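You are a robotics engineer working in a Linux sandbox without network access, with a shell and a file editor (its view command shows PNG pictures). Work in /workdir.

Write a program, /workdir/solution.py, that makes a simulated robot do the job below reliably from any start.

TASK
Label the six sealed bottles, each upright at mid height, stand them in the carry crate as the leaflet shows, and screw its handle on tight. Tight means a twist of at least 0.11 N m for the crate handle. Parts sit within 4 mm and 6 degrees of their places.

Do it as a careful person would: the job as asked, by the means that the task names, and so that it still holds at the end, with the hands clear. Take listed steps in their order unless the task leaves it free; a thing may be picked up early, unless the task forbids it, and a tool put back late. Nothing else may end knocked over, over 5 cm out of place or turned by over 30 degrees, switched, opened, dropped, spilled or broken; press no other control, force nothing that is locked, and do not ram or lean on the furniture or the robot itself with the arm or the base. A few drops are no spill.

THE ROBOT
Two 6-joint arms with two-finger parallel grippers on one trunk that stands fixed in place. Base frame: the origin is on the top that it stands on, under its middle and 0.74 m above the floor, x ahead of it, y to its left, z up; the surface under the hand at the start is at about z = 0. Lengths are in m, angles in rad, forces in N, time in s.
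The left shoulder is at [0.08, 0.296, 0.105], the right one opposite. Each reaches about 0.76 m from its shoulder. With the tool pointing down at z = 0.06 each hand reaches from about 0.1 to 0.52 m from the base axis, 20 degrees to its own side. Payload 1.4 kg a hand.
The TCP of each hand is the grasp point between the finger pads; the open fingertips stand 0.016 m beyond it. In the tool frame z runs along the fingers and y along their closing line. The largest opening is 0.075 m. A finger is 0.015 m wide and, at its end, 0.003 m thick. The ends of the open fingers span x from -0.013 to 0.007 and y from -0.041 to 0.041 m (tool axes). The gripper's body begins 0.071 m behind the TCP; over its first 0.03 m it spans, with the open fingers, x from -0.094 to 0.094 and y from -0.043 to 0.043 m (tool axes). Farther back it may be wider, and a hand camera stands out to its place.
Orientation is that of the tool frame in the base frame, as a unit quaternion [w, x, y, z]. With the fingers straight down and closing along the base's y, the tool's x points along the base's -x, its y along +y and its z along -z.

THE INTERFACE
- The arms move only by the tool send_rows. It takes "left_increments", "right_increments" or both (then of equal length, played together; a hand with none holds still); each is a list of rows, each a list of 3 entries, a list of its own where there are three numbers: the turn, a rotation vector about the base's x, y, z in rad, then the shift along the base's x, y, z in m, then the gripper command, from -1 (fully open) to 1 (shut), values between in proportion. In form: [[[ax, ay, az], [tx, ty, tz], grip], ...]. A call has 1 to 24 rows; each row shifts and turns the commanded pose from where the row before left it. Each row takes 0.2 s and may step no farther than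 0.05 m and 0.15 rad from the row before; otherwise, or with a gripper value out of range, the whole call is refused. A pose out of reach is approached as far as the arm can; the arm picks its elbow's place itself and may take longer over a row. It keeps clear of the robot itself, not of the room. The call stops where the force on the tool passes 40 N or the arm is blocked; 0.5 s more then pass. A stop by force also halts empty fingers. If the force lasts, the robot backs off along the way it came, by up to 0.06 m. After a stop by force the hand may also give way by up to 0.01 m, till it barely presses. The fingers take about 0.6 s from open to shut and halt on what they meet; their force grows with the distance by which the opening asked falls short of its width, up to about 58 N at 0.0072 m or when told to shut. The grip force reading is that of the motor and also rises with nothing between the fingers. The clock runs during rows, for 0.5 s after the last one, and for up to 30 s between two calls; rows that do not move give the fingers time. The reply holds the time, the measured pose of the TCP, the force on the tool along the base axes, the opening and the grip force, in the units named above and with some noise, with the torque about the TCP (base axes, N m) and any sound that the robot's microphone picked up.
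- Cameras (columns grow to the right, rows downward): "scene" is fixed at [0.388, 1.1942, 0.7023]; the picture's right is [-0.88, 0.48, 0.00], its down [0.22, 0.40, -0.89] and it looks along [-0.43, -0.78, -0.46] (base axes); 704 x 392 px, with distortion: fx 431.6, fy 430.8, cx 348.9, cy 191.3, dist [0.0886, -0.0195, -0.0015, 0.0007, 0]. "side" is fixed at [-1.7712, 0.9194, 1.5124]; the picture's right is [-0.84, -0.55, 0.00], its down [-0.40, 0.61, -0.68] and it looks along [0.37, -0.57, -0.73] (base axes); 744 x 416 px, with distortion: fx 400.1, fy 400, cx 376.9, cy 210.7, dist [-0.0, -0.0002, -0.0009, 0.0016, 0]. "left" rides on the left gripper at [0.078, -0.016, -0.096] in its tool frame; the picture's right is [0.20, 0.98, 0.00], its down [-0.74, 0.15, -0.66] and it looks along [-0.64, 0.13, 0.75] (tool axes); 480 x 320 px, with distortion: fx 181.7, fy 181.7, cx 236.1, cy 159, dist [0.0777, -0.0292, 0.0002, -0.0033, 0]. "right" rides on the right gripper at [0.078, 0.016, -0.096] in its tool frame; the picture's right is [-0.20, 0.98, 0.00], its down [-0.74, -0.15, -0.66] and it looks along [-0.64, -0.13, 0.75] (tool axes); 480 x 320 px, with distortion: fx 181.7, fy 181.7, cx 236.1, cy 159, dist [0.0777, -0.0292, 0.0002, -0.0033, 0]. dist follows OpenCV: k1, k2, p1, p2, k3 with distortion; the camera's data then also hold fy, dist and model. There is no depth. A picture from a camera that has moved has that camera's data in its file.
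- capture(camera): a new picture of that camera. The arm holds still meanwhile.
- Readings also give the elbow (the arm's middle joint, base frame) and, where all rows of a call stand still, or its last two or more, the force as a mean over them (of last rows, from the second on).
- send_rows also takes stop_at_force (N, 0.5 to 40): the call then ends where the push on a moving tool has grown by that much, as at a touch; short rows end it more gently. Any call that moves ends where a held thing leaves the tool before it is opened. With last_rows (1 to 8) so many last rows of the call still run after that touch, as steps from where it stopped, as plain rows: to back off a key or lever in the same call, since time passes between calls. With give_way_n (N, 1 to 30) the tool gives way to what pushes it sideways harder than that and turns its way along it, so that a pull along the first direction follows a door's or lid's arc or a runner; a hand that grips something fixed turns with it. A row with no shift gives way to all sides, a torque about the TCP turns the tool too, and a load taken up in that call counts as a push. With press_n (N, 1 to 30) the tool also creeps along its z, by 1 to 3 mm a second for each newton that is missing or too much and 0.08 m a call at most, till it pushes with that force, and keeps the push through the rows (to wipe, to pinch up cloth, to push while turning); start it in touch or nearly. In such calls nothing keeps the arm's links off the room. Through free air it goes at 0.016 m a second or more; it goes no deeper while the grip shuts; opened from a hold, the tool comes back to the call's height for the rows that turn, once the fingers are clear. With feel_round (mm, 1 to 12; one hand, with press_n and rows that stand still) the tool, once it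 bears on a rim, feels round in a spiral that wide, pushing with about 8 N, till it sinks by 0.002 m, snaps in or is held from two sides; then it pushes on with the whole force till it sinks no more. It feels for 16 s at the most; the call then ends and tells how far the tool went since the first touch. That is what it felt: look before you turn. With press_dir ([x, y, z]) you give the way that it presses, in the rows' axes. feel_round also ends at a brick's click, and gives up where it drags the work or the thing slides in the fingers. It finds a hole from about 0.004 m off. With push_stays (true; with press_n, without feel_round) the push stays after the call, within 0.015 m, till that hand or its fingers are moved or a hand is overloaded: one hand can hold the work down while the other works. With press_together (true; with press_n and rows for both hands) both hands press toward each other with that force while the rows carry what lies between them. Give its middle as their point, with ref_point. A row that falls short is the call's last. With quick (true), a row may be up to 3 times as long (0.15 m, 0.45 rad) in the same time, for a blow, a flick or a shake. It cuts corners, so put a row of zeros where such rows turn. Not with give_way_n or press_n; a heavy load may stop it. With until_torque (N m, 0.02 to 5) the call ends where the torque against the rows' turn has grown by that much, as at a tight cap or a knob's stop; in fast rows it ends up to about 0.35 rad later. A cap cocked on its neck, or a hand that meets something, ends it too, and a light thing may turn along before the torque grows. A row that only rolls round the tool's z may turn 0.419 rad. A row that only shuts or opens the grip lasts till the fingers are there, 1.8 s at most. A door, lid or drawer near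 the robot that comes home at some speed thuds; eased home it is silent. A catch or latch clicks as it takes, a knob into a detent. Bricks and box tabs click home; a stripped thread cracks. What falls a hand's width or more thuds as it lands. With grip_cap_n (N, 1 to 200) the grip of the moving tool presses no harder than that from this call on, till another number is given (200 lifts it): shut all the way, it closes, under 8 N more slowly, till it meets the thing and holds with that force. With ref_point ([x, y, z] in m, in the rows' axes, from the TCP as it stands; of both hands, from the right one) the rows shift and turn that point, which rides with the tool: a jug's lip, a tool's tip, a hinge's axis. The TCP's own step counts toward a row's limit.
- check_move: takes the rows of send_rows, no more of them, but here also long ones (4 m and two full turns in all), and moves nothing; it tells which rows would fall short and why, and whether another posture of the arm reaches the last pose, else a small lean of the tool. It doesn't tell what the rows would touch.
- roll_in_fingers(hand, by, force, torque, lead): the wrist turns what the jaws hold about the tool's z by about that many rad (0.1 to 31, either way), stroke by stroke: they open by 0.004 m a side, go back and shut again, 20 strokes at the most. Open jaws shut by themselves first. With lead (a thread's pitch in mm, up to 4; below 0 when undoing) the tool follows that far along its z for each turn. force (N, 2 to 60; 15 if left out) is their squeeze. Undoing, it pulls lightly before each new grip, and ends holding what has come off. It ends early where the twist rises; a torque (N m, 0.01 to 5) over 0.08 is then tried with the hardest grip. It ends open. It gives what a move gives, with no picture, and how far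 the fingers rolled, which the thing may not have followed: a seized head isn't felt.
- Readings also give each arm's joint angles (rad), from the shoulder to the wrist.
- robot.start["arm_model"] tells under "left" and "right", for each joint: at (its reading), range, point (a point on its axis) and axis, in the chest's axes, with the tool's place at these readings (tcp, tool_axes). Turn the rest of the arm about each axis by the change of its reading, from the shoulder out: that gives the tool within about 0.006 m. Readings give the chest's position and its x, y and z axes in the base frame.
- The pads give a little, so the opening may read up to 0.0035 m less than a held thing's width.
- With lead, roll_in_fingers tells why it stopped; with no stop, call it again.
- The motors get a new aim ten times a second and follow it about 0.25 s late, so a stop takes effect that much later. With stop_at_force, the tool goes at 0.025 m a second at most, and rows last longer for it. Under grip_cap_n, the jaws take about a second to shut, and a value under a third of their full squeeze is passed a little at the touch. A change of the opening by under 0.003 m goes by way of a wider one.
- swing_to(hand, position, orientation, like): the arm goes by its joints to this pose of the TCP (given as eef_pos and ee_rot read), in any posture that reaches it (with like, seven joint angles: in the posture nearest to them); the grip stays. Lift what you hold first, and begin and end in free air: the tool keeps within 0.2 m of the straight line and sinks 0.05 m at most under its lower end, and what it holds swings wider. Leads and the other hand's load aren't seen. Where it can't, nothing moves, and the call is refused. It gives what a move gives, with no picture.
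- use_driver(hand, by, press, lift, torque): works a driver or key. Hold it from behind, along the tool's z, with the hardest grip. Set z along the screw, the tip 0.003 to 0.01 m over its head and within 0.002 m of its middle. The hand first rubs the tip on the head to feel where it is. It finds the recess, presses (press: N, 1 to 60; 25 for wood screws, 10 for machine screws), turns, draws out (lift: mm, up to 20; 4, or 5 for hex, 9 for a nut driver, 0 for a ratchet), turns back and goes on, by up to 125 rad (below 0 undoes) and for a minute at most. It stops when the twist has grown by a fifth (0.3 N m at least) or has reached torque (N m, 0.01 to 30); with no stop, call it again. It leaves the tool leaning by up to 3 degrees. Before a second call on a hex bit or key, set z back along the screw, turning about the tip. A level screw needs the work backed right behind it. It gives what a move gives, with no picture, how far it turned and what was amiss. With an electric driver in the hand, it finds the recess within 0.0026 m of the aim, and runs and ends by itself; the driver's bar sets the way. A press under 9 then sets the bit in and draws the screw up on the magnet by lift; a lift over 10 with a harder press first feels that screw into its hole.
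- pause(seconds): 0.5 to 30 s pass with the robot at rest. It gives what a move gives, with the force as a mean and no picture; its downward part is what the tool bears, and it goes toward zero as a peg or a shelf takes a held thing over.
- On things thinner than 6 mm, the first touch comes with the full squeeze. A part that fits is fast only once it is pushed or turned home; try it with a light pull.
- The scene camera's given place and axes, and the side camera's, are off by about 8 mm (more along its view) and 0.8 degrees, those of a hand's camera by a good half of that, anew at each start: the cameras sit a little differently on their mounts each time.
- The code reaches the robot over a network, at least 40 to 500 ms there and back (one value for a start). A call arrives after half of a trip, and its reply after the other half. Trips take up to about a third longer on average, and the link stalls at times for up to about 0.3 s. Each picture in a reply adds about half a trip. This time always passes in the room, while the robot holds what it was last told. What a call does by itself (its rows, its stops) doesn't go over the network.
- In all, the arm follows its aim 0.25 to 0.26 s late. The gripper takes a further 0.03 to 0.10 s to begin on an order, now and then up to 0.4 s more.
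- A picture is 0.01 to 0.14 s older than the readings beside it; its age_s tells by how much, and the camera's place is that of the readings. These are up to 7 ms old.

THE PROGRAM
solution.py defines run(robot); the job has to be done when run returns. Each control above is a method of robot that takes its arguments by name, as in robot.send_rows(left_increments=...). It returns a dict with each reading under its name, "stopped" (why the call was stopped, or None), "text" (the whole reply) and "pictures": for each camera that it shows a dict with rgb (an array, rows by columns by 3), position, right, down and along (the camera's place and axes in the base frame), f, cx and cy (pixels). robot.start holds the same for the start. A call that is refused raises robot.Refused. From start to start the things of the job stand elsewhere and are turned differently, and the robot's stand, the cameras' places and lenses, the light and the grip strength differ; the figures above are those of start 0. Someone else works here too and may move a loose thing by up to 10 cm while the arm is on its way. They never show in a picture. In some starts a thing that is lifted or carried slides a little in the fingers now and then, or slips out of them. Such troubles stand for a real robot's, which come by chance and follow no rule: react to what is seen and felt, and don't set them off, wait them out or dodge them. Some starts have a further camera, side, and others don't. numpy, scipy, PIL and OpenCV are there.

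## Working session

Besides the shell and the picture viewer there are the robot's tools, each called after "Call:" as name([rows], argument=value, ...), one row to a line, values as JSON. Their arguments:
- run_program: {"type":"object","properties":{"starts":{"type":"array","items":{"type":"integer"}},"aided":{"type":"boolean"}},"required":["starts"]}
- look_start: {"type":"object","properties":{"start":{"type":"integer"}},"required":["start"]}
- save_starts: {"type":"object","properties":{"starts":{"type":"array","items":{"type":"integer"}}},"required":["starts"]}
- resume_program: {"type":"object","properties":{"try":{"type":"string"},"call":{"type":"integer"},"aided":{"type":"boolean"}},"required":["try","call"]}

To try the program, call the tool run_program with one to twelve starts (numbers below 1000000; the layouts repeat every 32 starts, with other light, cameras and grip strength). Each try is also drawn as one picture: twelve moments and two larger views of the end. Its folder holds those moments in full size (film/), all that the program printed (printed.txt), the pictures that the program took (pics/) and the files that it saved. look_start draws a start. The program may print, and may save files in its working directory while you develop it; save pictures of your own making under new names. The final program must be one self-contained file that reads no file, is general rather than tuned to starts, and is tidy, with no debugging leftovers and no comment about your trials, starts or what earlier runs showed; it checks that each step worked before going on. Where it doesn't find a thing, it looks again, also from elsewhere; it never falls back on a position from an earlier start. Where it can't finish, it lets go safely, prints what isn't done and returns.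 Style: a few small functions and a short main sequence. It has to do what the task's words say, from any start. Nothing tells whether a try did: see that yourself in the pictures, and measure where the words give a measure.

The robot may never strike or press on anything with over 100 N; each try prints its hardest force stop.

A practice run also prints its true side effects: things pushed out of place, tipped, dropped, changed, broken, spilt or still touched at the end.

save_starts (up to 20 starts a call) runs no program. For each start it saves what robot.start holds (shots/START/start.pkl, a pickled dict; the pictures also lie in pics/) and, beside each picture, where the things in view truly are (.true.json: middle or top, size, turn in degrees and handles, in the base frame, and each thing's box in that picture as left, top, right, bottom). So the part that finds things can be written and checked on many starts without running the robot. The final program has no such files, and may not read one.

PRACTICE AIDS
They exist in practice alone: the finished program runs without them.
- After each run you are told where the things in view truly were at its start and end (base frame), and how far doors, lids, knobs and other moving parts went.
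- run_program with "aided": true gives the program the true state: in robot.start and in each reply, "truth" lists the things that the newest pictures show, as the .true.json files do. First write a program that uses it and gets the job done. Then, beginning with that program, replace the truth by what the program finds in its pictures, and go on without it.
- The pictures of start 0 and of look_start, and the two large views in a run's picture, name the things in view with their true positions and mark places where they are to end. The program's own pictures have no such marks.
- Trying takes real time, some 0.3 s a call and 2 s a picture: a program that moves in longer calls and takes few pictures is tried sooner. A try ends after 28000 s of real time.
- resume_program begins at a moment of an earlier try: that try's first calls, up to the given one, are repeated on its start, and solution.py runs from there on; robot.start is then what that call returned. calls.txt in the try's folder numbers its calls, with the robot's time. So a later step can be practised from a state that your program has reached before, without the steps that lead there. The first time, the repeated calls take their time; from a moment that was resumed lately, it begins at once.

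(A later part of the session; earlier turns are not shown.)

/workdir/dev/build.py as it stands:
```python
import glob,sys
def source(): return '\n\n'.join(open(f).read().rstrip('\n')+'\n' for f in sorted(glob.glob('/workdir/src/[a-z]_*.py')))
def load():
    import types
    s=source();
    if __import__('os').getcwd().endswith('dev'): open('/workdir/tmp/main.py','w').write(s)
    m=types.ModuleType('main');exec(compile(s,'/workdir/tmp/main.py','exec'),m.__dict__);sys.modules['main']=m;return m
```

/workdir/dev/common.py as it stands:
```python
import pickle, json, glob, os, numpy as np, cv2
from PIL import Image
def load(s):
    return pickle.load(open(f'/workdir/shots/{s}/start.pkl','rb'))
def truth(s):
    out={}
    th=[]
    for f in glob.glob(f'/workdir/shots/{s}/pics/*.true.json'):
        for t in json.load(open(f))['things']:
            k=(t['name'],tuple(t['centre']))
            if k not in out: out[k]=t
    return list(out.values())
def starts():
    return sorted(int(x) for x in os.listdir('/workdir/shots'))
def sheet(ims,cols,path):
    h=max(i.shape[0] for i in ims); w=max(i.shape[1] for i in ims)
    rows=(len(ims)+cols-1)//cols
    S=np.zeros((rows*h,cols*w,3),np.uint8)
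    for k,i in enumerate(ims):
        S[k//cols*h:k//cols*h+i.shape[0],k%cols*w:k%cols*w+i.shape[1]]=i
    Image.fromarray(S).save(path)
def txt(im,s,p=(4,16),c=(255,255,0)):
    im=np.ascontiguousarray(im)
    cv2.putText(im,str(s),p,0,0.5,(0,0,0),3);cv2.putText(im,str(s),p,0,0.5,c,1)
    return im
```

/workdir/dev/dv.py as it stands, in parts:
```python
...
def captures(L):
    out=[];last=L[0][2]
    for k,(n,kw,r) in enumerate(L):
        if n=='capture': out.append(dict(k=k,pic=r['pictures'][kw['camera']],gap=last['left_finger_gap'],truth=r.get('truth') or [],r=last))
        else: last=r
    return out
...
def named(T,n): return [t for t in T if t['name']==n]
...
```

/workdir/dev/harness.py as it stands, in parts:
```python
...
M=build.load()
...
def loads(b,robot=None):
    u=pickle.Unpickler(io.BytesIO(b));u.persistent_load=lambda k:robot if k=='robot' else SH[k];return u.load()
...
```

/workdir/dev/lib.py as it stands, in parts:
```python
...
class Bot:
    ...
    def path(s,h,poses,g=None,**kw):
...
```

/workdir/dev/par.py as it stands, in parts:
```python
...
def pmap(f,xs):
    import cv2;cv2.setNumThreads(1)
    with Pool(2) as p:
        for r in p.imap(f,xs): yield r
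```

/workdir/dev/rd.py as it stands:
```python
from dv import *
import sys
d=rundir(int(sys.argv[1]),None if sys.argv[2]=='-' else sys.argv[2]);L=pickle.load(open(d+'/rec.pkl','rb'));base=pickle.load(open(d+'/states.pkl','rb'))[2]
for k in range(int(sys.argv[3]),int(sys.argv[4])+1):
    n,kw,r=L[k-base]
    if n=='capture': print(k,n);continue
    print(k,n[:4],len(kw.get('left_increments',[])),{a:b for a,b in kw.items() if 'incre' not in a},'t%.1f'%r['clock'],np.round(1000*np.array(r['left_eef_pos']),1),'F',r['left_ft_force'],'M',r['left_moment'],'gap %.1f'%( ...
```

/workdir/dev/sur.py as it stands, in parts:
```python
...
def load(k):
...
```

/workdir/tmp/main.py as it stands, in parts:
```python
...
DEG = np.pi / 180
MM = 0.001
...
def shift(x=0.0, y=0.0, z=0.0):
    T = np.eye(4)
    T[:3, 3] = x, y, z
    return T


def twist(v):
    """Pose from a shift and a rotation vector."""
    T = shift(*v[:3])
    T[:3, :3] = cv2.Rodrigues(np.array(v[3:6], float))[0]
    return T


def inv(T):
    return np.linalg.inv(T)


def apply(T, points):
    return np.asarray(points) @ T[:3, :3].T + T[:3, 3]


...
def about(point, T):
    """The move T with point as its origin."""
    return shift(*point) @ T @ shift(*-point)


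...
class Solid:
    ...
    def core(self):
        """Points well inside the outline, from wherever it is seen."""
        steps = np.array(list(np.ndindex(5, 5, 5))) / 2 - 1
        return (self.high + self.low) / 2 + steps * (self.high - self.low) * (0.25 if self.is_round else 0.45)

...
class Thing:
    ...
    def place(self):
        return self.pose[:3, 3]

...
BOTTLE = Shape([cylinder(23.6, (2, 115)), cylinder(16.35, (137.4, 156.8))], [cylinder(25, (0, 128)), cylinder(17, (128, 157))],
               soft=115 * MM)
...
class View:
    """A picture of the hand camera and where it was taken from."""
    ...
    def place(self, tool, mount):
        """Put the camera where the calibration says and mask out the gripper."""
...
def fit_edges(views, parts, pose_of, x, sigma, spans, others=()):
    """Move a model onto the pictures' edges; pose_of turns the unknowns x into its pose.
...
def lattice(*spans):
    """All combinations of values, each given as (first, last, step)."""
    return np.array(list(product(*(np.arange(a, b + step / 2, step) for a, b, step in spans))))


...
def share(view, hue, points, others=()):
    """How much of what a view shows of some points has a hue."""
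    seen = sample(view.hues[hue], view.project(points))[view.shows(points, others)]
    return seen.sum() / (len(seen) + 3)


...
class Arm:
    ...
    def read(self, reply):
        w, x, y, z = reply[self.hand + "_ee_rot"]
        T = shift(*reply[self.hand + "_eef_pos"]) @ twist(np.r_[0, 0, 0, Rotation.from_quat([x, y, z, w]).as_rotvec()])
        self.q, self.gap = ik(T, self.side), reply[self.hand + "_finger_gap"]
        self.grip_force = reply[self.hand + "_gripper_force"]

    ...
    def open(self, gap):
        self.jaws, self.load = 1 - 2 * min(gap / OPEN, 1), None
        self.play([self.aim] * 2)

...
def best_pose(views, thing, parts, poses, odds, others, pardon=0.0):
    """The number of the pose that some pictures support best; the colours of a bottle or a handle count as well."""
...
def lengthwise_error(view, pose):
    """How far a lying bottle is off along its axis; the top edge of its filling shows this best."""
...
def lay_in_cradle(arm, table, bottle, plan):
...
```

```bash
cd /workdir; grep -v "share\|views 19" runs/045_start400030/log.txt | cut -c1-190 | sed -n '/^\[52[0-9] /,$p' | grep -v "label views\| label [0-9]" | head -60; cd dev; python rd.py 045 400030 523 535 | cut -c1-200;  python rd.py 045 400030 616 617 | cut -c1-260
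```

```text
[527 t1185] let_go
[528 t1187] put_back
   531 load [ 0.5 -1.1 -1.4] [ 0.4 -0.2  0. ] err [-3.6  3.8] z 80.0 tilt 4 yaw 156.2/38.0
   533 PRINT setback: something is in the way
[533 t1201] let_go
[534 t1203] put_back
   536 load [-20.9   0.8  -1.2] [-0.2 -8.4 -0. ] err [-1.5  3.4] z 81.0 tilt 11 yaw 155.5/36.0
   540 settle [ -5.1  11.  -11.1] [1.6 2.4 0.1] pitch 9
[543 t1222] survey
   offsets [ 0.   0.1  0.2  2.1 -1.1  1.4] mount [ 7.2  2.3 -2.4]
   583 label None true height 75.5 spin err -5.8 radial 22.0
   583 label None true height 74.5 spin err 3.6 radial 22.0
   slots 0 strays [] False
[583 t1277] pick_up
   586 fit bottle views 1 move [-5.9 -1.2 -0.3] rot [0.1 0.2 0. ] hits 0.51 err [-3.8  3.9] z 79.0 tilt 0 yaw 155.7/36.0
   588 settle [ 0.4  0.3 -0.3] [-0.  -0.1  0.1] pitch 15
   591 gap 32.0 > 32.0
[591 t1318] put_in_crate
   594 load [-1.1  1.  -3.4] [-0.3 -1.   0. ] err [2.6 1.3] z 149.0 tilt 14 yaw -1.0/-120.0
   594 fit crate views 1 move [-0.2 -0.3  3.2] rot [-0.   0.2 -0.1] hits 0.55 err [ 1.  -0.8] z 31.0 tilt 0 yaw 88.9/-91.0
   598 settle [ 3.5 -0.4  1.3] [-0.1 -0.8 -0. ] pitch 29
   605 lower_in True
[608 t1359] pick_up
   611 fit bottle views 1 move [ 2.3 -5.1  1.4] rot [ 0.1  0.2 -0. ] hits 0.56 err [6.3 2.2] z 79.0 tilt 0 yaw -1.0/-88.0
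   613 settle [ 0.3 -0.6  0.2] [ 0.2  0.2 -0.1] pitch 15
   616 gap 31.8 > 31.8
[616 t1378] put_in_crate
   617 STOP stopped in row 8 (left hand): the held thing left the tool; the commanded pose is now the measured one 
   617 PRINT setback: stopped in row 8 (left hand): the held thing left the tool; the commanded pose is now the measured one
523 send 2 {} t1175.6 [343.7 260.3 206.9] F [-0.2, -0.1, 12.9] M [-0.15, 0.06, -0.03] gap 31.9 52.3  []
524 send 8 {} t1178.1 [238.8 273.  187.8] F [2.6, -0.6, -1.0] M [-0.01, -0.2, -0.02] gap 31.8 52.1  []
525 capture
526 send 9 {} t1181.6 [294.  261.  180.1] F [-4.3, 0.0, -5.1] M [-0.08, 0.09, 0.05] gap 31.8 52.4  []
527 send 13 {} t1185.1 [296.  260.3 160. ] F [-0.7, -0.9, -3.0] M [-0.07, 0.14, 0.02] gap 31.8 52.3  []
528 send 6 {} t1187.1 [295.2 261.2 201.7] F [1.5, -0.4, -1.7] M [-0.05, 0.14, -0.02] gap 31.8 52.1  []
529 send 24 {} t1193.0 [146.1 473.7 193.7] F [0.8, 0.0, -0.3] M [-0.04, 0.06, -0.08] gap 31.8 52.1  []
530 send 6 {} t1195.1 [133.4 494.1 144. ] F [-0.6, -3.4, 11.7] M [-0.33, 0.14, 0.09] gap 31.8 52.3  []
531 capture
532 send 4 {} t1197.4 [125.1 500.5 140.9] F [-1.4, -1.5, 11.9] M [-0.1, 0.35, 0.05] gap 32.3 51.7  []
533 send 12 {} t1200.7 [126.2 500.2 140.7] F [-1.4, 0.3, 11.9] M [-0.03, 0.2, -0.02] gap 32.3 52.2  []
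534 send 6 {} t1202.7 [117.  503.2 162. ] F [0.4, 1.3, -2.8] M [-0.05, 0.0, 0.02] gap 32.3 52.4  []
535 send 3 {} t1204.2 [132.6 498.7 144.7] F [-0.7, 0.8, 12.1] M [-0.26, 0.0, -0.08] gap 32.3 52.0  []
616 send 3 {} t1378.4 [134.4 563.2 164.4] F [1.0, -2.8, -6.3] M [0.08, 0.05, 0.05] gap 31.8 52.3  []
617 send 24 {} t1380.8 [137.  580.5 255. ] F [0.3, -0.3, 0.2] M [-0.02, -0.01, 0.01] gap 0.2 37.8 stopped in row 8 (left hand): the held thing left the tool; the commanded pose is now the measured one []
```

```bash
cd /workdir; F='share\|views 19\|fit label views\|settle'; grep -v "$F" runs/045_start700009/log.txt | cut -c1-190 | sed -n '/^\[29[0-9] /,/^\[34[0-9] /p' | head -20; echo ...; grep -v "$F" runs/045_start700009/log.txt | cut -c1-190 | grep -A14 "forced drop"; echo ======; grep -v "$F" runs/045_start400006/log.txt | cut -c1-190 | grep -B7 -A12 "setback"
```

```text
[296 t652] lay_in_cradle r 0.38 az 7
   298 load [-1.5  0.7 -1.7] [-0.2 -1.6  0. ] err [ 1.9 -3.4] z 128.0 tilt 25 yaw -94.9/161.0
   298 fit cradle views 1 move [ 1.1 -1.   0. ] rot [-0.  -0.   0.6] hits 0.31 err [ -0.4 -17.1] z 18.0 tilt 0 yaw -89.1/-90.0
   298 PRINT setback: a thing is not where it was
[298 t658] let_go
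[299 t660] put_back
   301 load [ 0.1 -0.9  0.1] [ 0.4  0.1 -0. ] err [3.8 2.8] z 93.0 tilt 1 yaw -0.1/-106.0
[308 t682] survey
   offsets [ 0.  -0.2  0.7  3.5  0.8  3.9] mount [ 0.4 -0.8  2.1]
   347 label 75.3 true height 75.5 spin err -3.6 radial 21.3
   347 label 74.2 true height 75.5 spin err -2.6 radial 21.1
   347 label 77.4 true height 74.5 spin err -1.9 radial 21.5
   347 label 72.8 true height 74.5 spin err 0.4 radial 21.1
   slots 2 strays [] False
[347 t730] pick_up
...
   440 PRINT setback: forced drop
[440 t975] let_go
[441 t977] survey
   offsets [-0.  -0.2  0.6  3.7  1.   4.3] mount [ 0.3 -0.5  2.2]
   481 label 74.9 true height 75.5 spin err -2.1 radial 21.3
   481 label 72.7 true height 75.5 spin err -2.0 radial 21.1
   481 label 75.4 true height 74.5 spin err -4.6 radial 21.5
   481 label 72.5 true height 73.5 spin err 0.7 radial 22.1
   481 label 71.8 true height 74.5 spin err -2.5 radial 21.1
   481 label None true height 153.3 spin err -100.5 radial 176.2
   slots 0 strays [] False
   481 PRINT setback: a label is lost
[481 t1031] let_go
[483 t1056] survey
   offsets [ 0.  -0.1 -0.1  4.1  0.8  4.2] mount [ 0.2 -0.6  2.2]
======
   420 gap 31.8 > 31.8
[420 t859] put_in_crate
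   422 load [-0.4 -1.4 -0.1] [ 0.5 -0.  -0. ] err [ 3.1 -2. ] z 148.0 tilt 13 yaw 21.2/-86.0
   422 fit crate views 1 move [ 0.2 -0.7  0.7] rot [-0.7  0.1  0.8] hits 0.58 err [ 1.8 -1.6] z 31.0 tilt 0 yaw 111.7/111.0
   433 lower_in True
[436 t894] pick_up
   439 fit bottle views 1 move [-13.5 -15.9   0.2] rot [ 0.1 -0.  -0. ] hits 0.17 err [21.2 -2.4] z 79.0 tilt 0 yaw 176.5/47.0
   439 PRINT setback: a thing is not where it was
[439 t901] let_go
[441 t905] survey
   offsets [ 0.   0.  -2.1 -2.1 -0.5  2.7] mount [-2.8 -2.6 -1.8]
   481 label None true height 85.5 spin err -171.9 radial 21.2
   481 label 71.1 true height 74.5 spin err -3.9 radial 21.2
   481 label None true height 75.5 spin err -0.4 radial 21.5
   481 label 72.0 true height 75.5 spin err 2.7 radial 21.3
   481 label 67.8 true height 73.5 spin err -0.5 radial 21.0
   slots 0 strays [] False
[481 t947] pick_up
   484 fit bottle views 1 move [-1.6 -1.1 -1.3] rot [ 0.5 -0.  -0. ] hits 0.54 err [-1.5  1.3] z 79.0 tilt 0 yaw -168.0/103.0
   490 gap 32.0 > 32.0
--
[530 t1071] pick_up
   533 fit bottle views 1 move [0.5 1.5 0.9] rot [-0.   0.5 -0. ] hits 0.60 err [-0.2  3.3] z 79.0 tilt 0 yaw 0.0/47.0
   538 gap 32.0 > 32.0
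[538 t1089] stand_down r 0.21 az 101
   541 load [-8.7  0.8  0.3] [-0.2 -3.2  0. ] err [-1.   5.2] z 103.0 tilt 5 yaw -13.8/33.0
   547 fit bottle views 1 move [-0.5 -4.8 -1.6] rot [0.2 0.1 0. ] hits 0.55 err [-1.2  1. ] z 79.0 tilt 0 yaw -13.4/34.0
   547 label None true height 85.5 spin err -172.0 radial 21.1
   547 PRINT setback: a label is out of sight
[547 t1107] let_go
[549 t1110] survey
   offsets [ 0.   0.2 -1.2 -2.8 -0.3  3. ] mount [-2.8 -2.7 -1.7]
   589 label 78.7 true height 75.5 spin err 1.3 radial 21.5
   589 label 81.8 true height 85.5 spin err 0.8 radial 21.1
   589 label 67.9 true height 73.5 spin err -0.7 radial 21.0
   slots 0 strays [] False
[589 t1151] pick_up
   591 fit bottle views 1 move [-1.   0.1 -1.5] rot [ 0.1 -0.1  0. ] hits 0.50 err [0.1 0.2] z 79.0 tilt 0 yaw 173.7/34.0
   596 gap 31.9 > 31.9
[596 t1185] stand_down r 0.26 az 7
   598 load [-2.4 -0.6  1.7] [ 0.3 -0.4 -0. ] err [ 2.6 -0. ] z 95.0 tilt 2 yaw 136.4/-4.0
```

```bash
cd /workdir; grep -h "label [0-9].*true height" runs/045_start4000{06,29,07}/log.txt | awk '$1<430{printf "%s:%s/%s ",$1,$3,$6} END{print ""}'; grep -v "share\|views 19" runs/045_start400006/log.txt | cut -c1-170 | grep -m1 -B24 -A3 "true height 85"
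```

```text
87:73.2/76.5 104:72.4/75.5 150:75.8/75.5 167:74.6/75.5 209:71.2/73.5 226:74.3/73.5 270:73.1/75.5 286:75.4/75.5 329:75.7/75.5 348:73.8/74.5 393:73.7/82.5 412:25.7/85.5 85:75.9/76.6 103:74.6/75.5 145:73.1/75.6 162:72.8/74.5 207:76.1/74.7 223:72.9/74.5 266:76.2/75.6 283:74.6/74.5 327:77.0/77.6 345:76.5/76.5 390:78.7/76.6 86:75.4/75.5 104:75.8/74.5 147:76.0/75.5 165:75.0/75.5 210:73.6/76.5 227:75.5/75.5 271:76.7/76.6 289:75.6/76.5 335:77.2/77.6 352:77.6/76.5 398:70.0/74.7 414:75.2/75.5 
   361 settle [ 0.  -0.5 -0.3] [ 0.1  0.1 -0.2] pitch 13
[366 t744] take_label
   368 fit label views 1 move [ 0.4 -2.9  3.1] rot [-0.4  0.1  0.1] hits 0.52 
   371 settle [-0.7  0.1 -3.5] [0.3 0.4 0.1] pitch 25
   376 gap 36.9 > 36.9
[376 t766] set_label r 0.23 az -34
   378 load [ 0.5  0.1 -0.4] [-0.  -1.4  0. ] err [ 0.8 -4.1] z 119.0 tilt 1 yaw 179.5/179.0
   378 fit bottle views 1 move [ 1.9 -9.2  0.2] rot [0.  0.  2.2] hits 0.37 err [  0.9 -10.6] z 43.0 tilt 82 yaw 91.4/-6.0
   380 settle [0.1 0.1 0.3] [ 0.1  0.1 -0.1] pitch 20
[385 t783] press_label r 0.23 az -36
   387 fit bottle views 1 move [-0.1 -0.4 -0.2] rot [-0.  -0.  -0.4] hits 0.41 err [  0.8 -11. ] z 43.0 tilt 82 yaw -88.9/-6.0
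   389 settle [-1.   0.8  0. ] [ 0. -0. -0.] pitch 5
   393 fit bottle views 1 move [ 0.5  0.5 -0.3] rot [-0.  -0.   0.2] hits 0.47 err [  1.4 -11.5] z 43.0 tilt 82 yaw -88.7/-6.0
   393 label 73.7 true height 82.5 spin err -6.2 radial 23.0
   pressed [([0.248, 0.17, 0.066], 7, -178.0)]
[393 t798] raise_up
   395 fit bottle views 1 move [1.2 8.7 0.2] rot [-0.  -0.  -1.9] hits 0.40 err [ 2.6 -2.8] z 43.0 tilt 82 yaw 179.3/-6.0
   398 settle [ 0.9  0.3 -0. ] [ 0.1 -0.1  0. ] pitch 10
   401 gap 31.8 > 31.0
   403 load [ 10.6  -1.  -10.2] [ 0.4  6.1 -0. ] err [  0.9 -22.9] z 141.0 tilt 22 yaw 97.6/-52.0
[403 t819] stand_down r 0.23 az -34
   406 load [ 0.4 -0.5 -0. ] [ 0.3  0.2 -0. ] err [23.   8.4] z 100.0 tilt 10 yaw -161.1/48.0
   408 settle [ 0.3 -0.4 -0.2] [-0.3 -0.1  0.2] pitch 22
   412 fit bottle views 1 move [ 0.   0.7 -0.1] rot [-0.  -0.1 -0. ] hits 0.22 err [34.8 13.6] z 79.0 tilt 0 yaw -161.9/47.0
   412 label 25.7 true height 85.5 spin err 11.7 radial 21.2
[412 t840] pick_up
   414 fit bottle views 1 move [-2.3  3.3 -1.7] rot [0.2 0.1 0. ] hits 0.54 err [-2.6  3.3] z 79.0 tilt 0 yaw 144.4/39.0
   417 settle [-0.8  0.1  0.6] [-0.   0.3  0.3] pitch 15
```

```bash
cd /workdir; grep -v "share\|views 19" runs/045_start400030/log.txt | cut -c1-170 | grep -m1 -B26 "in the way"; cd dev; python rd.py 045 400030 503 527 | cut -c1-130; cat tr.py
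```

```text
   469 fit bottle views 1 move [4.9 4.8 0.4] rot [ 0.  -0.4 -0. ] hits 0.38 err [ 0.6 -3.9] z 79.0 tilt 0 yaw 98.4/-102.0
   469 label None true height 76.5 spin err 2.4 radial 21.4
[469 t1043] pick_up
   471 fit bottle views 1 move [8.5 3.7 2.9] rot [-0.4  0.6 -0. ] hits 0.59 err [1.9 2.2] z 79.0 tilt 0 yaw 22.6/33.0
   473 settle [ 0.6 -0.  -0.7] [ 0.3 -0.1  0.2] pitch 14
   476 gap 31.9 > 31.9
[476 t1060] put_in_crate
   478 load [ 0.7  0.4 -4.2] [-0.1 -0.6  0. ] err [2.4 1. ] z 148.0 tilt 12 yaw -1.2/9.0
   478 fit crate views 1 move [-0.6  0.8  3.8] rot [-0.1  0.8  0.2] hits 0.52 err [0.4 0.5] z 31.0 tilt 0 yaw 89.2/-91.0
   482 settle [0.1 0.4 0.1] [ 0.1 -0.   0. ] pitch 29
   489 lower_in True
[492 t1098] pick_up
   495 fit bottle views 1 move [-8.8  3.2 -0.4] rot [0.3 0.3 0. ] hits 0.54 err [-4.6  3.9] z 79.0 tilt 0 yaw 155.7/41.0
   497 settle [-0.1 -0.4  0.7] [-0.  -0.1 -0.2] pitch 15
   500 gap 31.7 > 31.7
[500 t1118] put_in_crate
   503 load [-1.7  1.2 -2.3] [-0.3 -1.5  0. ] err [3.  1.5] z 148.0 tilt 14 yaw -0.4/-115.0
   503 fit crate views 1 move [ 0.3 -0.8  4. ] rot [-0.1  0.5 -0.1] hits 0.57 err [ 0.7 -0.2] z 31.0 tilt 0 yaw 89.1/-91.0
   507 settle [ 3.3 -0.  -0.7] [-0.1 -0.4 -0.1] pitch 28
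   511 lower_in False
   515 settle [ 8.4 -1.8  6.5] [-0.7 -2.9 -0.2] pitch 28
   517 lower_in False
   521 settle [10.6 -2.4  5.2] [-0.6 -2.9  0.2] pitch 28
   523 lower_in False
   525 load [-36.5  -2.1   5.6] [  0.9 -14.6  -0. ] err [2.6 1.8] z 124.0 tilt 23 yaw -0.6/-119.0
   525 fit crate views 1 move [-0.7 -0.1  2.3] rot [-0.   0.1  0.3] hits 0.55 err [-0.1 -0.3] z 31.0 tilt 0 yaw 89.3/-91.0
   527 PRINT setback: something is in the way
503 capture
504 send 8 {} t1128.2 [322.2 260.4 214.4] F [-2.0, 0.4, -4.6] M [0.01, 0.07, 0.02] gap 31.7 52.5  []
505 send 13 {} t1131.6 [326.5 259.8 206.6] F [-0.7, -0.3, 1.7] M [0.04, 0.15, 0.0] gap 31.7 52.2  []
506 send 12 {} t1134.9 [336.9 257.8 198.4] F [-0.2, -0.4, -2.2] M [0.04, -0.06, 0.02] gap 31.7 52.5  []
507 send 12 {} t1138.1 [335.1 258.  203. ] F [0.0, 0.6, -3.2] M [0.01, -0.15, 0.03] gap 31.7 52.0  []
508 send 6 {} t1140.2 [334.3 257.5 200.1] F [2.1, 0.0, 0.3] M [0.02, -0.12, -0.02] gap 31.7 52.0  []
509 send 5 {} t1142.1 [334.6 257.3 193.7] F [2.1, 0.2, 0.7] M [0.01, -0.1, -0.01] gap 31.7 51.5  []
510 send 6 {} t1144.1 [330.7 257.9 193.5] F [2.5, 0.2, 2.9] M [-0.02, -0.12, -0.02] gap 31.7 51.8  []
511 send 6 {} t1146.2 [332.5 257.6 204.1] F [-1.2, 0.9, -4.1] M [0.02, -0.2, 0.0] gap 31.7 52.4  []
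512 send 3 {} t1147.6 [323.8 254.4 220.3] F [-2.1, 1.7, -3.9] M [0.03, -0.06, -0.04] gap 31.7 51.7  []
513 send 13 {} t1151.1 [322.3 254.2 211.5] F [-1.7, 0.8, 1.7] M [0.04, 0.16, 0.0] gap 31.7 52.5  []
514 send 12 {} t1154.3 [340.7 251.7 210.7] F [1.0, 0.0, 6.0] M [0.06, 0.22, -0.03] gap 31.9 51.6  []
515 send 12 {} t1157.6 [339.4 252.1 210.6] F [-0.3, 0.4, 5.2] M [0.0, 0.12, 0.0] gap 31.9 52.2  []
516 send 6 {} t1159.6 [342.7 251.5 209.8] F [-0.2, 0.2, 12.4] M [0.04, 0.22, -0.03] gap 31.9 51.7  []
517 send 2 {} t1160.9 [343.9 251.7 209.8] F [0.6, -0.2, 6.7] M [-0.07, -0.03, 0.02] gap 31.9 51.1  []
518 send 3 {} t1162.3 [331.3 261.6 210.9] F [-0.8, -0.6, -2.4] M [-0.1, -0.22, 0.03] gap 31.9 52.1  []
519 send 13 {} t1165.8 [331.8 261.5 210.3] F [-1.8, 0.2, 9.0] M [-0.07, 0.13, -0.03] gap 31.9 52.2  []
520 send 12 {} t1169.0 [343.5 260.5 209.7] F [0.0, 0.3, 10.3] M [-0.11, 0.17, 0.0] gap 31.9 51.7  []
521 send 12 {} t1172.3 [342.7 259.7 209.3] F [0.8, -0.4, 13.3] M [-0.15, 0.14, -0.01] gap 31.9 52.5  []
522 send 6 {} t1174.4 [342.3 260.1 205.5] F [-0.3, -0.1, 16.7] M [-0.15, 0.2, -0.02] gap 31.9 51.7  []
523 send 2 {} t1175.6 [343.7 260.3 206.9] F [-0.2, -0.1, 12.9] M [-0.15, 0.06, -0.03] gap 31.9 52.3  []
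524 send 8 {} t1178.1 [238.8 273.  187.8] F [2.6, -0.6, -1.0] M [-0.01, -0.2, -0.02] gap 31.8 52.1  []
525 capture
526 send 9 {} t1181.6 [294.  261.  180.1] F [-4.3, 0.0, -5.1] M [-0.08, 0.09, 0.05] gap 31.8 52.4  []
527 send 13 {} t1185.1 [296.  260.3 160. ] F [-0.7, -0.9, -3.0] M [-0.07, 0.14, 0.02] gap 31.8 52.3  []
"""tr.py run start x y radius a b [a b ...]: live truth near a place"""
import pickle,numpy as np,sys
from dv import *
L=pickle.load(open(rundir(int(sys.argv[1]),sys.argv[2])+'/rec.pkl','rb'));x,y,R=map(float,sys.argv[3:6]);A=list(map(int,sys.argv[6:]))
for a,b in zip(A[::2],A[1::2]):
  for k in range(a,b+1):
    r=L[k][2]; T=r.get('truth') or []
    if 'left_eef_pos' not in r: print(k,'capture');continue
    near=[t for t in T if np.hypot(t['centre'][0]-x,t['centre'][1]-y)<R]
    print(k,len(L[k][1].get('left_increments',[])),np.round(1000*np.array(r['left_eef_pos'])).astype(int),r['left_ft_force'],round(1000*r['left_finger_gap'],1),*[f"{t['name'][-6:]}{[round(1000*c) for c in t['centre']]} {t['yaw']:.0f}/{t.get('tilt')}" for t in near])
```

```bash
cd /workdir; grep -v "share\|views 19" runs/045_start400006/log.txt | cut -c1-170 | sed -n '/^\[348 /,/^\[366 /p'; cd dev; python tr.py 045 400006 .25 .17 .04 357 366 | cut -c1-200; cat laystat.py; python laystat.py 045
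```

```text
[348 t702] pick_up
   351 fit bottle views 1 move [ 5.   3.3 -1.8] rot [ 0.4 -0.1 -0. ] hits 0.66 err [2.  3.1] z 79.0 tilt 0 yaw -0.0/40.0
   353 settle [-0.2 -0.4  0.4] [ 0.2 -0.1  0. ] pitch 37
   356 gap 31.6 > 31.6
[356 t720] lay_in_cradle r 0.52 az 24
   359 load [-2.9  0.2  0.8] [-0.1 -1.6  0. ] err [-0. -3.] z 127.0 tilt 26 yaw -111.5/-68.0
   359 fit cradle views 1 move [-1.7 -2.8  0. ] rot [-0.  -0.  -0.8] hits 0.62 err [-1.8 -2.9] z 18.0 tilt 0 yaw -90.7/-91.0
   361 settle [ 0.  -0.5 -0.3] [ 0.1  0.1 -0.2] pitch 13
[366 t744] take_label
357 24 [254 193 214] [0.6, -1.9, 0.8] 31.6 cradle[249, 190, 18] -91/0
358 2 [242 203 184] [2.0, -1.5, 0.8] 31.6 cradle[249, 190, 18] -91/0
359 capture
360 12 [243 198 172] [-0.4, -0.9, -1.6] 31.6 cradle[249, 190, 18] -91/0
361 12 [246 198 176] [0.3, 0.2, -2.3] 31.6 cradle[249, 190, 18] -91/0
362 4 [248 197 169] [0.3, -0.6, -1.7] 31.6 cradle[249, 190, 18] -91/0
363 1 [247 197 169] [-0.3, -0.9, -1.5] 32.4 bottle[245, 199, 104] -78/6 cradle[249, 190, 18] -91/0
364 24 [258 112  44] [-0.3, -1.9, 1.3] 32.1 bottle[247, 173, 44] -7/82 cradle[248, 203, 18] -93/0
365 2 [256 114  42] [-0.3, -1.0, 0.5] 45.9 bottle[247, 173, 43] -7/83 cradle[248, 203, 18] -93/0
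366 4 [255 117  91] [-0.8, 0.5, -2.5] 45.9 bottle[248, 173, 43] -6/82 cradle[248, 203, 18] -93/0
import pickle,numpy as np,sys,glob,re
for d in sorted(glob.glob(f'/workdir/runs/{int(sys.argv[1]):03d}_*')):
    L=pickle.load(open(d+'/rec.pkl','rb'));out=[]
    c=dict(centre=0,yaw=0);lines=[l for l in open(d+'/log.txt') if l.startswith('[')]
    for a,b in zip(lines,lines[1:]):
        if 'lay_in_cradle' in a:
            k0,k=int(a[1:].split()[0]),int(b[1:].split()[0])
            def get(k):
                T=L[k][2].get('truth') or []
                c=next((t for t in T if t['name']=='bottle cradle'),None)
                if c is None: return None
                bo=min((t for t in T if t['name']=='sealed bottle'),key=lambda t:np.linalg.norm(np.subtract(t['centre'],c['centre'])[:2]))
                ax=np.array([np.cos(np.radians(c['yaw'])),np.sin(np.radians(c['yaw']))])
                dv=1000*np.subtract(bo['centre'],c['centre'])[:2]
                return dv@ax-78.5*np.sin(np.radians(bo['tilt'])),1000*bo['centre'][2]-78.5*np.cos(np.radians(bo['tilt'])),bo['tilt'],c
            r=get(k);t=get(k-4);c=dict(centre=0,yaw=0)
            if r and t: out.append('touch(%.0f,%.0f,%d)>%.0f/%d'%(*t[:3],r[0],r[2]));c=r[3]
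    print(d[-6:],c['centre'],c['yaw'],*out)
400005 [0.252, 0.194, 0.018] -91.0 touch(-71,40,28)>-67/90 touch(-76,43,28)>-67/90 touch(-76,42,29)>-66/90 touch(-74,41,28)>-67/90
400006 [0.248, 0.203, 0.018] -93.0 touch(-74,42,28)>-67/90 touch(-74,42,28)>-66/90 touch(-75,42,28)>-66/90 touch(-74,42,28)>-66/90 touch(-76,43,28)>-66/90 touch(-72,43,29)>-48/82
400007 [0.253, 0.315, 0.018] -92.0 touch(-77,43,32)>-66/90 touch(-77,44,33)>-67/90 touch(-78,44,33)>-67/90 touch(-77,44,33)>-67/90 touch(-76,43,33)>-68/90 touch(-75,48,39)>-45/85
400029 [0.249, 0.215, 0.018] -93.0 touch(-75,42,29)>-67/90 touch(-76,42,30)>-66/90 touch(-73,41,29)>-67/90 touch(-73,42,29)>-67/90 touch(-72,40,29)>-66/90 touch(-73,41,29)>-67/90
400030 [0.205, 0.24, 0.018] -90.0 touch(-71,41,30)>-66/90 touch(-68,39,27)>-67/90 touch(-72,41,30)>-67/90 touch(-72,41,30)>-67/90 touch(-65,40,27)>-65/90 touch(-69,38,29)>-65/90
700009 [0.254, 0.214, 0.018] -89.0 touch(-76,41,29)>-67/90 touch(-75,40,27)>-66/90 touch(-76,41,29)>-66/90 touch(-80,44,31)>-47/84 touch(123,0,0)>-49/25 touch(-76,41,29)>-67/90 touch(-77,42,30)>-47/87
```

```bash
cd /workdir/dev; cat > laystat2.py <<'E'
import pickle,numpy as np,sys,glob,re
for d in sorted(sum((glob.glob(f'/workdir/runs/{int(a):03d}_*') for a in sys.argv[1:]),[])):
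    L=pickle.load(open(d+'/rec.pkl','rb'));out=[];txt=open(d+'/log.txt').read()
    for m in re.finditer(r'settle [^\n]*pitch (\d+)\n[^\n]*gap ([\d.]+)[^\n]*\n\[(\d+) t\d+\] lay_in_cradle[^\n]*\n(?:   [^\n]*\n)*?   (\d+) settle (\[[^]]*\])[^\n]*pitch (\d+)\n\[(\d+) t\d+\] take_label',txt):
        k=int(m.group(7))
        def get(k):
            T=L[k][2].get('truth') or []
            c=next((t for t in T if t['name']=='bottle cradle'),None)
            if c is None: return None
            bo=min((t for t in T if t['name']=='sealed bottle'),key=lambda t:np.linalg.norm(np.subtract(t['centre'],c['centre'])[:2]))
            ax=np.array([np.cos(np.radians(c['yaw'])),np.sin(np.radians(c['yaw']))])
            dv=1000*np.subtract(bo['centre'],c['centre'])[:2]
            return dv@ax-78.5*np.sin(np.radians(bo['tilt'])),1000*bo['centre'][2]-78.5*np.cos(np.radians(bo['tilt'])),bo['tilt'],1000*c['centre'][1],dv@[-ax[1],ax[0]]
        s=int(m.group(4));R=[get(j) for j in range(s,k+1)]
        if any(r is None for r in R): continue
        print(d[-6:],'grip',m.group(1),'tool',m.group(6),' '.join('(%.0f,%.0f,%d|%.0f)'%(*r[:3],r[4]) for r in R[:3]),'> %.0f/%d'%(R[-1][0],R[-1][2]),'cradle y %.0f moved %.0f'%(R[0][3],R[-1][3]-R[0][3]),'Fz',L[s+1][2]['left_ft_force'][2],L[s+2][2]['left_ft_force'][2],'***'*(R[-1][2]<89))
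E
python laystat2.py 45
```

```text
400005 grip 30 tool 7 (-69,47,27|0) (-71,40,28|-1) (-63,35,24|-1) > -67/90 cradle y 195 moved 0 Fz -2.8 -1.9 
400005 grip 30 tool 8 (-74,50,28|-3) (-76,43,28|-4) (-76,42,28|-4) > -67/90 cradle y 195 moved 0 Fz 3.4 0.7 
400005 grip 30 tool 8 (-75,51,28|-4) (-76,42,29|-4) (-76,42,29|-4) > -66/90 cradle y 194 moved 0 Fz 0.0 -0.5 
400005 grip 30 tool 8 (-73,49,27|-3) (-74,41,28|-4) (-73,41,28|-4) > -67/90 cradle y 193 moved 1 Fz 1.4 -0.4 
400006 grip 30 tool 11 (-71,49,27|-5) (-74,42,28|-6) (-74,42,28|-6) > -67/90 cradle y 195 moved 0 Fz 0.8 0.3 
400006 grip 30 tool 10 (-73,52,28|-2) (-74,42,28|-6) (-74,42,28|-6) > -66/90 cradle y 195 moved 0 Fz 0.3 0.9 
400006 grip 30 tool 10 (-71,50,27|-4) (-75,42,28|-4) (-75,42,28|-4) > -66/90 cradle y 193 moved 1 Fz -0.3 0.3 
400006 grip 30 tool 11 (-74,50,28|-4) (-74,42,28|-4) (-69,39,26|-4) > -66/90 cradle y 192 moved 1 Fz -0.5 -3.3 
400006 grip 30 tool 12 (-73,50,27|-7) (-77,43,28|-10) (-76,43,28|-10) > -66/90 cradle y 190 moved 1 Fz 3.0 1.3 
400006 grip 37 tool 13 (-71,51,28|-4) (-72,43,29|-4) (-17,26,6|-4) > -48/82 cradle y 190 moved 13 Fz -1.7 -1.5 ***
400007 grip 30 tool 12 (-77,53,33|-5) (-77,43,32|-8) (-77,43,32|-8) > -66/90 cradle y 295 moved 17 Fz 2.7 0.7 
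400007 grip 30 tool 12 (-78,56,34|-7) (-77,44,33|-9) (-77,44,33|-10) > -67/90 cradle y 312 moved 0 Fz 1.2 -0.4 
400007 grip 30 tool 12 (-76,53,33|-6) (-78,44,33|-8) (-78,44,33|-8) > -67/90 cradle y 311 moved 1 Fz 1.3 -0.4 
400007 grip 30 tool 14 (-76,54,34|-3) (-77,44,33|-3) (-77,44,33|-3) > -67/90 cradle y 310 moved 1 Fz -0.6 -0.6 
400007 grip 30 tool 14 (-78,56,34|-2) (-76,43,33|-4) (-76,43,33|-4) > -68/90 cradle y 309 moved 0 Fz 0.4 -0.2 
400007 grip 44 tool 11 (-75,55,39|-4) (-75,48,39|-5) (-7,16,9|-2) > -45/85 cradle y 309 moved 6 Fz -1.9 -2.8 ***
400029 grip 23 tool 10 (-75,51,28|-6) (-75,42,29|-7) (-74,42,29|-7) > -67/90 cradle y 195 moved 22 Fz -2.2 -0.8 
400029 grip 30 tool 8 (-74,51,29|-4) (-76,42,30|-6) (-75,41,29|-6) > -66/90 cradle y 216 moved 1 Fz 0.5 1.5 
400029 grip 30 tool 7 (-71,50,28|-0) (-73,41,29|-1) (-69,38,27|-2) > -67/90 cradle y 216 moved 0 Fz -0.7 -1.0 
400029 grip 30 tool 8 (-71,51,29|-2) (-73,42,29|-3) (-66,38,26|-3) > -67/90 cradle y 215 moved 0 Fz -2.5 -0.9 
400029 grip 30 tool 8 (-70,51,28|3) (-72,40,29|3) (-72,40,29|3) > -66/90 cradle y 215 moved 0 Fz -1.9 -1.1 
400029 grip 30 tool 9 (-70,50,28|-4) (-73,41,29|-4) (-73,41,29|-4) > -67/90 cradle y 215 moved 0 Fz 1.1 0.5 
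400030 grip 30 tool 14 (-72,48,30|-3) (-71,41,30|-4) (-72,42,31|-3) > -66/90 cradle y 245 moved 1 Fz 7.2 3.9 
400030 grip 30 tool 13 (-68,46,27|-3) (-68,39,27|-3) (-68,39,27|-2) > -67/90 cradle y 244 moved 0 Fz 4.7 3.4 
400030 grip 30 tool 12 (-71,46,29|-1) (-72,41,30|0) (-71,41,30|0) > -67/90 cradle y 242 moved 0 Fz 5.0 2.7 
400030 grip 30 tool 13 (-71,45,29|-2) (-72,41,30|0) (-72,41,30|0) > -67/90 cradle y 240 moved 0 Fz 2.6 2.5 
400030 grip 30 tool 9 (-64,44,27|4) (-65,40,27|6) (-65,40,27|6) > -65/90 cradle y 239 moved 0 Fz 5.9 4.9 
400030 grip 30 tool 10 (-68,45,28|0) (-69,38,29|1) (-68,38,29|2) > -65/90 cradle y 239 moved 1 Fz 6.0 2.0 
700009 grip 23 tool 5 (-73,48,27|2) (-76,41,29|1) (-76,41,29|1) > -67/90 cradle y 195 moved 0 Fz 2.0 1.0 
700009 grip 30 tool 3 (-74,47,27|-2) (-75,40,27|-3) (-75,40,27|-3) > -66/90 cradle y 192 moved 1 Fz 4.4 4.1 
700009 grip 30 tool 2 (-75,48,29|0) (-76,41,29|-2) (-76,41,29|-2) > -66/90 cradle y 190 moved 0 Fz 4.3 2.5 
700009 grip 30 tool 1 (-80,53,31|-2) (-80,44,31|-2) (-80,44,31|-2) > -47/84 cradle y 189 moved 16 Fz 4.0 2.5 ***
700009 grip 30 tool 2 (-75,49,29|-3) (-76,41,29|-4) (-76,41,29|-4) > -67/90 cradle y 205 moved 1 Fz 2.3 2.0 
700009 grip 30 tool 2 (-74,50,29|0) (-77,42,30|-3) (-77,42,30|-3) > -47/87 cradle y 203 moved 11 Fz -0.7 0.2 ***
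```

```bash
cd /workdir/dev; cat evfit.py replay.py dv.py par.py | head -120; ls ../runs | tail -22 | tr '\n' ' '
```

```text
"""evfit.py run start: one-view fits again, against what the run got"""
from show import *
import re
M=harness.M;run,s=int(sys.argv[1]),sys.argv[2]
d=rundir(run,s);L=pickle.load(open(d+'/rec.pkl','rb'));st,notes,base=pickle.load(open(d+'/states.pkl','rb'));C={c['k']+base:c for c in captures(L)}
log=open(d+'/log.txt').read();gain=next(harness.loads(b)[0].gain for b in st.values());cnt=0
for n,k,b in notes:
    if k!='fit' or not re.search(rf' {n} fit \w+ views 1 ',log): continue
    shape,pose,move,parts,others,tool,cam=harness.loads(b)
    if shape is LABEL: continue
    v=View(C[n]['pic'],C[n]['gap'],gain);v.place(tool,inv(tool)@cam);t=Thing(shape,pose)
    if shape is BOTTLE: t.colour=max(('amber','green'),key=lambda c:M.share(v,c,apply(move@pose,shape.bulk[0].core())))
    m,h=M.fit_thing([v],t,[Thing(*o) for o in others],parts);e=1000*(apply(m,t.middle)-apply(move,t.middle));cnt+=1
    if np.linalg.norm(e)>1.5: print(s,n,harness.NAME[shape],e,'%.2f'%h,re.search(rf' {n} fit \w+ views 1 .*(hits.{{30}})',log).group(1))
print(s,cnt)
"""replay.py run start: runs the present code against the recorded replies (only valid while it is unchanged); rewrites states.pkl"""
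import sys,os,pickle,glob,harness
d=glob.glob(f'/workdir/runs/{int(sys.argv[1]):03d}_start{sys.argv[2]}')[0];L=pickle.load(open(d+'/rec.pkl','rb'))
class R:
    Refused=KeyError;start=L[0][2];k=0
    def __getattr__(s,name):
        def call(**kw):
            s.k+=1;assert L[s.k][0]==name,(s.k,name);return L[s.k][2]
        return call
w='/workdir/tmp/rp_start'+sys.argv[2];os.makedirs(w,exist_ok=True);os.chdir(w)
harness.rec.Rec.save=lambda s:None
harness.main(R());os.system(f'cp states.pkl {d}/')
import build;M=build.load()
from main import *
import pickle,glob,os,time
from common import sheet,txt
np.set_printoptions(precision=2,suppress=True,linewidth=170)
def rundir(run,s=None): return sorted(glob.glob(f'/workdir/runs/{run:03d}_start{"*" if s is None else s}'))[0]
def rlog(run,s=None): return pickle.load(open(rundir(run,s)+'/rec.pkl','rb'))
def captures(L):
    out=[];last=L[0][2]
    for k,(n,kw,r) in enumerate(L):
        if n=='capture': out.append(dict(k=k,pic=r['pictures'][kw['camera']],gap=last['left_finger_gap'],truth=r.get('truth') or [],r=last))
        else: last=r
    return out
def alltruth(C): return list({(t['name'],tuple(np.round(t['centre'],2))):t for c in C for t in c['truth']}.values())
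SV={int(d.split('start')[1]):d for d in sorted(glob.glob('/workdir/runs/031_*')+glob.glob('/workdir/runs/036_*'))}
def sviews(s,fresh=False):
    C=captures(pickle.load(open(SV[s]+'/rec.pkl','rb')))[:len(OUTLOOKS)];V=[View(c['pic'],c['gap']) for c in C];f=f'/workdir/tmp/cal3_{s}.pkl'
    if fresh or not os.path.exists(f):
        off,mount=calibrate(V);pickle.dump((off,mount,[v.tool for v in V]),open(f,'wb'))
    off,mount,own=pickle.load(open(f,'rb'))
    for v,o in zip(V,own): v.place(o,mount)
    return V,alltruth(C),off,mount
def tpose(t,dy=0): return on_table(*t['centre'][:2],(t['yaw']+dy)*DEG)
def named(T,n): return [t for t in T if t['name']==n]
def overlay(v,pts=(),sc=2,crop=None,mask=False,cols=((255,0,255),(0,255,0),(255,255,0),(0,255,255))):
    im=v.rgb.copy()
    if mask: im[v.clear<.5]//=2
    im=cv2.resize(im,None,fx=sc,fy=sc,interpolation=cv2.INTER_CUBIC)
    for k,P in enumerate(pts):
        if len(P)==0: continue
        for u in (v.project(P[:,:3]) if P.shape[1]>2 else P): cv2.circle(im,tuple((((u+.5)*sc-.5)*8).round().astype(int).tolist()),7,cols[k%len(cols)],-1,16,3)
    im=im[::-1,::-1]
    if crop: im=im[int(crop[1]*sc):int(crop[3]*sc),int(crop[0]*sc):int(crop[2]*sc)]
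    return np.ascontiguousarray(im)
def vis_edges(v,shape,T,others=()):
    E=carried(T,shape.edges(apply(inv(T),v.eye)));return E[v.shows(E[:,:3],others)]
import os
os.environ['OMP_NUM_THREADS']=os.environ['OPENBLAS_NUM_THREADS']='1'
from multiprocessing import Pool
def pmap(f,xs):
    import cv2;cv2.setNumThreads(1)
    with Pool(2) as p:
        for r in p.imap(f,xs): yield r
041_start500006 041_start500009 041_start500023 042_start500000 042_start500005 042_start500006 042_start500009 042_start500023 042_start500049 043_start400032 043_start400055 043_start400063 043_start700040 043_start800047 043_start900051 044_start400055 045_start400005 045_start400006 045_start400007 045_start400029 045_start400030 045_start700009 
```

```bash
cd /workdir/dev; cat > evlie.py <<'E'
"""evlie.py: cached one-view fits of lying bottles"""
from par import *
from dv import *
import harness,re,sys
def cases():
    f='/workdir/tmp/lie.pkl'
    if os.path.exists(f): return pickle.load(open(f,'rb'))
    out=[]
    for d in sorted(glob.glob('/workdir/runs/04[35]_*')):
        L=pickle.load(open(d+'/rec.pkl','rb'));st,notes,base=pickle.load(open(d+'/states.pkl','rb'));C={c['k']+base:c for c in captures(L)}
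        log=open(d+'/log.txt').read();gain=next(harness.loads(b)[0].gain for b in st.values())
        for n,k,b in notes:
            if k!='fit' or not re.search(rf' {n} fit bottle views 1 ',log): continue
            shape,pose,move,parts,others,tool,cam=harness.loads(b)
            if shape is not BOTTLE or pose[2,2]>.5: continue
            mid=apply(pose,BOTTLE.middle);t=min(named(C[n]['truth'],'sealed bottle'),key=lambda t:np.linalg.norm(t['centre']-mid))
            out.append((d[-6:],n,b,C[n]['pic'],C[n]['gap'],gain,t))
    pickle.dump(out,open(f,'wb'));return out
def load(c):
    s,n,b,pic,gap,gain,t=c;shape,pose,move,parts,others,tool,cam=harness.loads(b)
    v=View(pic,gap,gain);v.place(tool,inv(tool)@cam);th=Thing(shape,pose)
    th.colour=max(('amber','green'),key=lambda c:harness.M.share(v,c,apply(move@pose,shape.bulk[0].core())))
    return v,th,[Thing(*o) for o in others],move,t
def errs(th,m,t):
    P=m@th.pose;d=1000*(apply(P,BOTTLE.middle)-t['centre']);return np.r_[d@th.pose[:3,2],d[2],np.arccos(P[2,2])/DEG-t['tilt']]
E
cat > /tmp/l1.py <<'E'
from evlie import *
CS=cases()
def fit2(v,thing,others,tilts,sig):
    parts=[(thing.shape,np.eye(4))];side=np.cross(thing.pose[:3,2],[0,0,1]);out=[]
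    for tl in tilts:
        T=about(thing.middle,twist(np.r_[0,0,0,side*tl*DEG]))@thing.pose
        moves = lattice((-20, 20, 2), (-20, 20, 2), (-12, 12, 3))
        poses = np.tile(T, (len(moves), 1, 1));poses[:, :3, 3] += moves * MM
        start=np.r_[MM * moves[best_pose([v], thing, parts, poses, 1 - ((moves / [63, 63, 35]) ** 2).sum(1), others)],0,0,0]
        pose,hits=fit_edges([v], parts, lambda x: about(thing.middle, twist(x)) @ T, start,[0.01, 0.01, 0.0015, sig,sig, .08], (4, 3, 2, 2, 1.5, 1.5), others)
        le=lengthwise_error(v,pose)
        out.append((pose@shift(z=le)@inv(thing.pose),hits,le))
    return out
def one(i):
    v,th,others,move,t=load(CS[i]);r=fit2(v,th,others,(0,6),.008)+fit2(v,th,others,(3,),.05)
    return CS[i][:2],t['tilt'],[np.r_[errs(th,m,t),h,1000*le] for m,h,le in r]
R=list(pmap(one,range(len(CS))));pickle.dump(R,open('/tmp/l1.pkl','wb'))
np.set_printoptions(precision=2,suppress=True,linewidth=200)
for k,tl,r in R:
    if tl<89 or r[1][3]>r[0][3] : print(k,tl,*r)
A=np.array([r for k,tl,r in R if tl>=89]);print(len(A),'mean',A.mean(0),'sd',A.std(0),'max tilt err',abs(A[:,2,2]).max(),sep='\n')
E
time PYTHONPATH=$PYTHONPATH:. python /tmp/l1.py
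```

```text
/tmp/l1.py:21: RuntimeWarning: Mean of empty slice.
  A=np.array([r for k,tl,r in R if tl>=89]);print(len(A),'mean',A.mean(0),'sd',A.std(0),'max tilt err',abs(A[:,2,2]).max(),sep='\n')
numpy/_core/_methods.py:144: RuntimeWarning: invalid value encountered in scalar divide
  ret = ret.dtype.type(ret / rcount)
numpy/_core/_methods.py:222: RuntimeWarning: Degrees of freedom <= 0 for slice
  ret = _var(a, axis=axis, dtype=dtype, out=out, ddof=ddof,
numpy/_core/_methods.py:180: RuntimeWarning: invalid value encountered in divide
  arrmean = um.true_divide(arrmean, div, out=arrmean,
numpy/_core/_methods.py:214: RuntimeWarning: invalid value encountered in scalar divide
  ret = ret.dtype.type(ret / rcount)
Traceback (most recent call last):
  File "/tmp/l1.py", line 21, in <module>
    A=np.array([r for k,tl,r in R if tl>=89]);print(len(A),'mean',A.mean(0),'sd',A.std(0),'max tilt err',abs(A[:,2,2]).max(),sep='\n')
                                                                                                             ~^^^^^^^
IndexError: too many indices for array: array is 1-dimensional, but 3 were indexed

real	0m4.592s
user	0m1.272s
sys	0m0.873s
```

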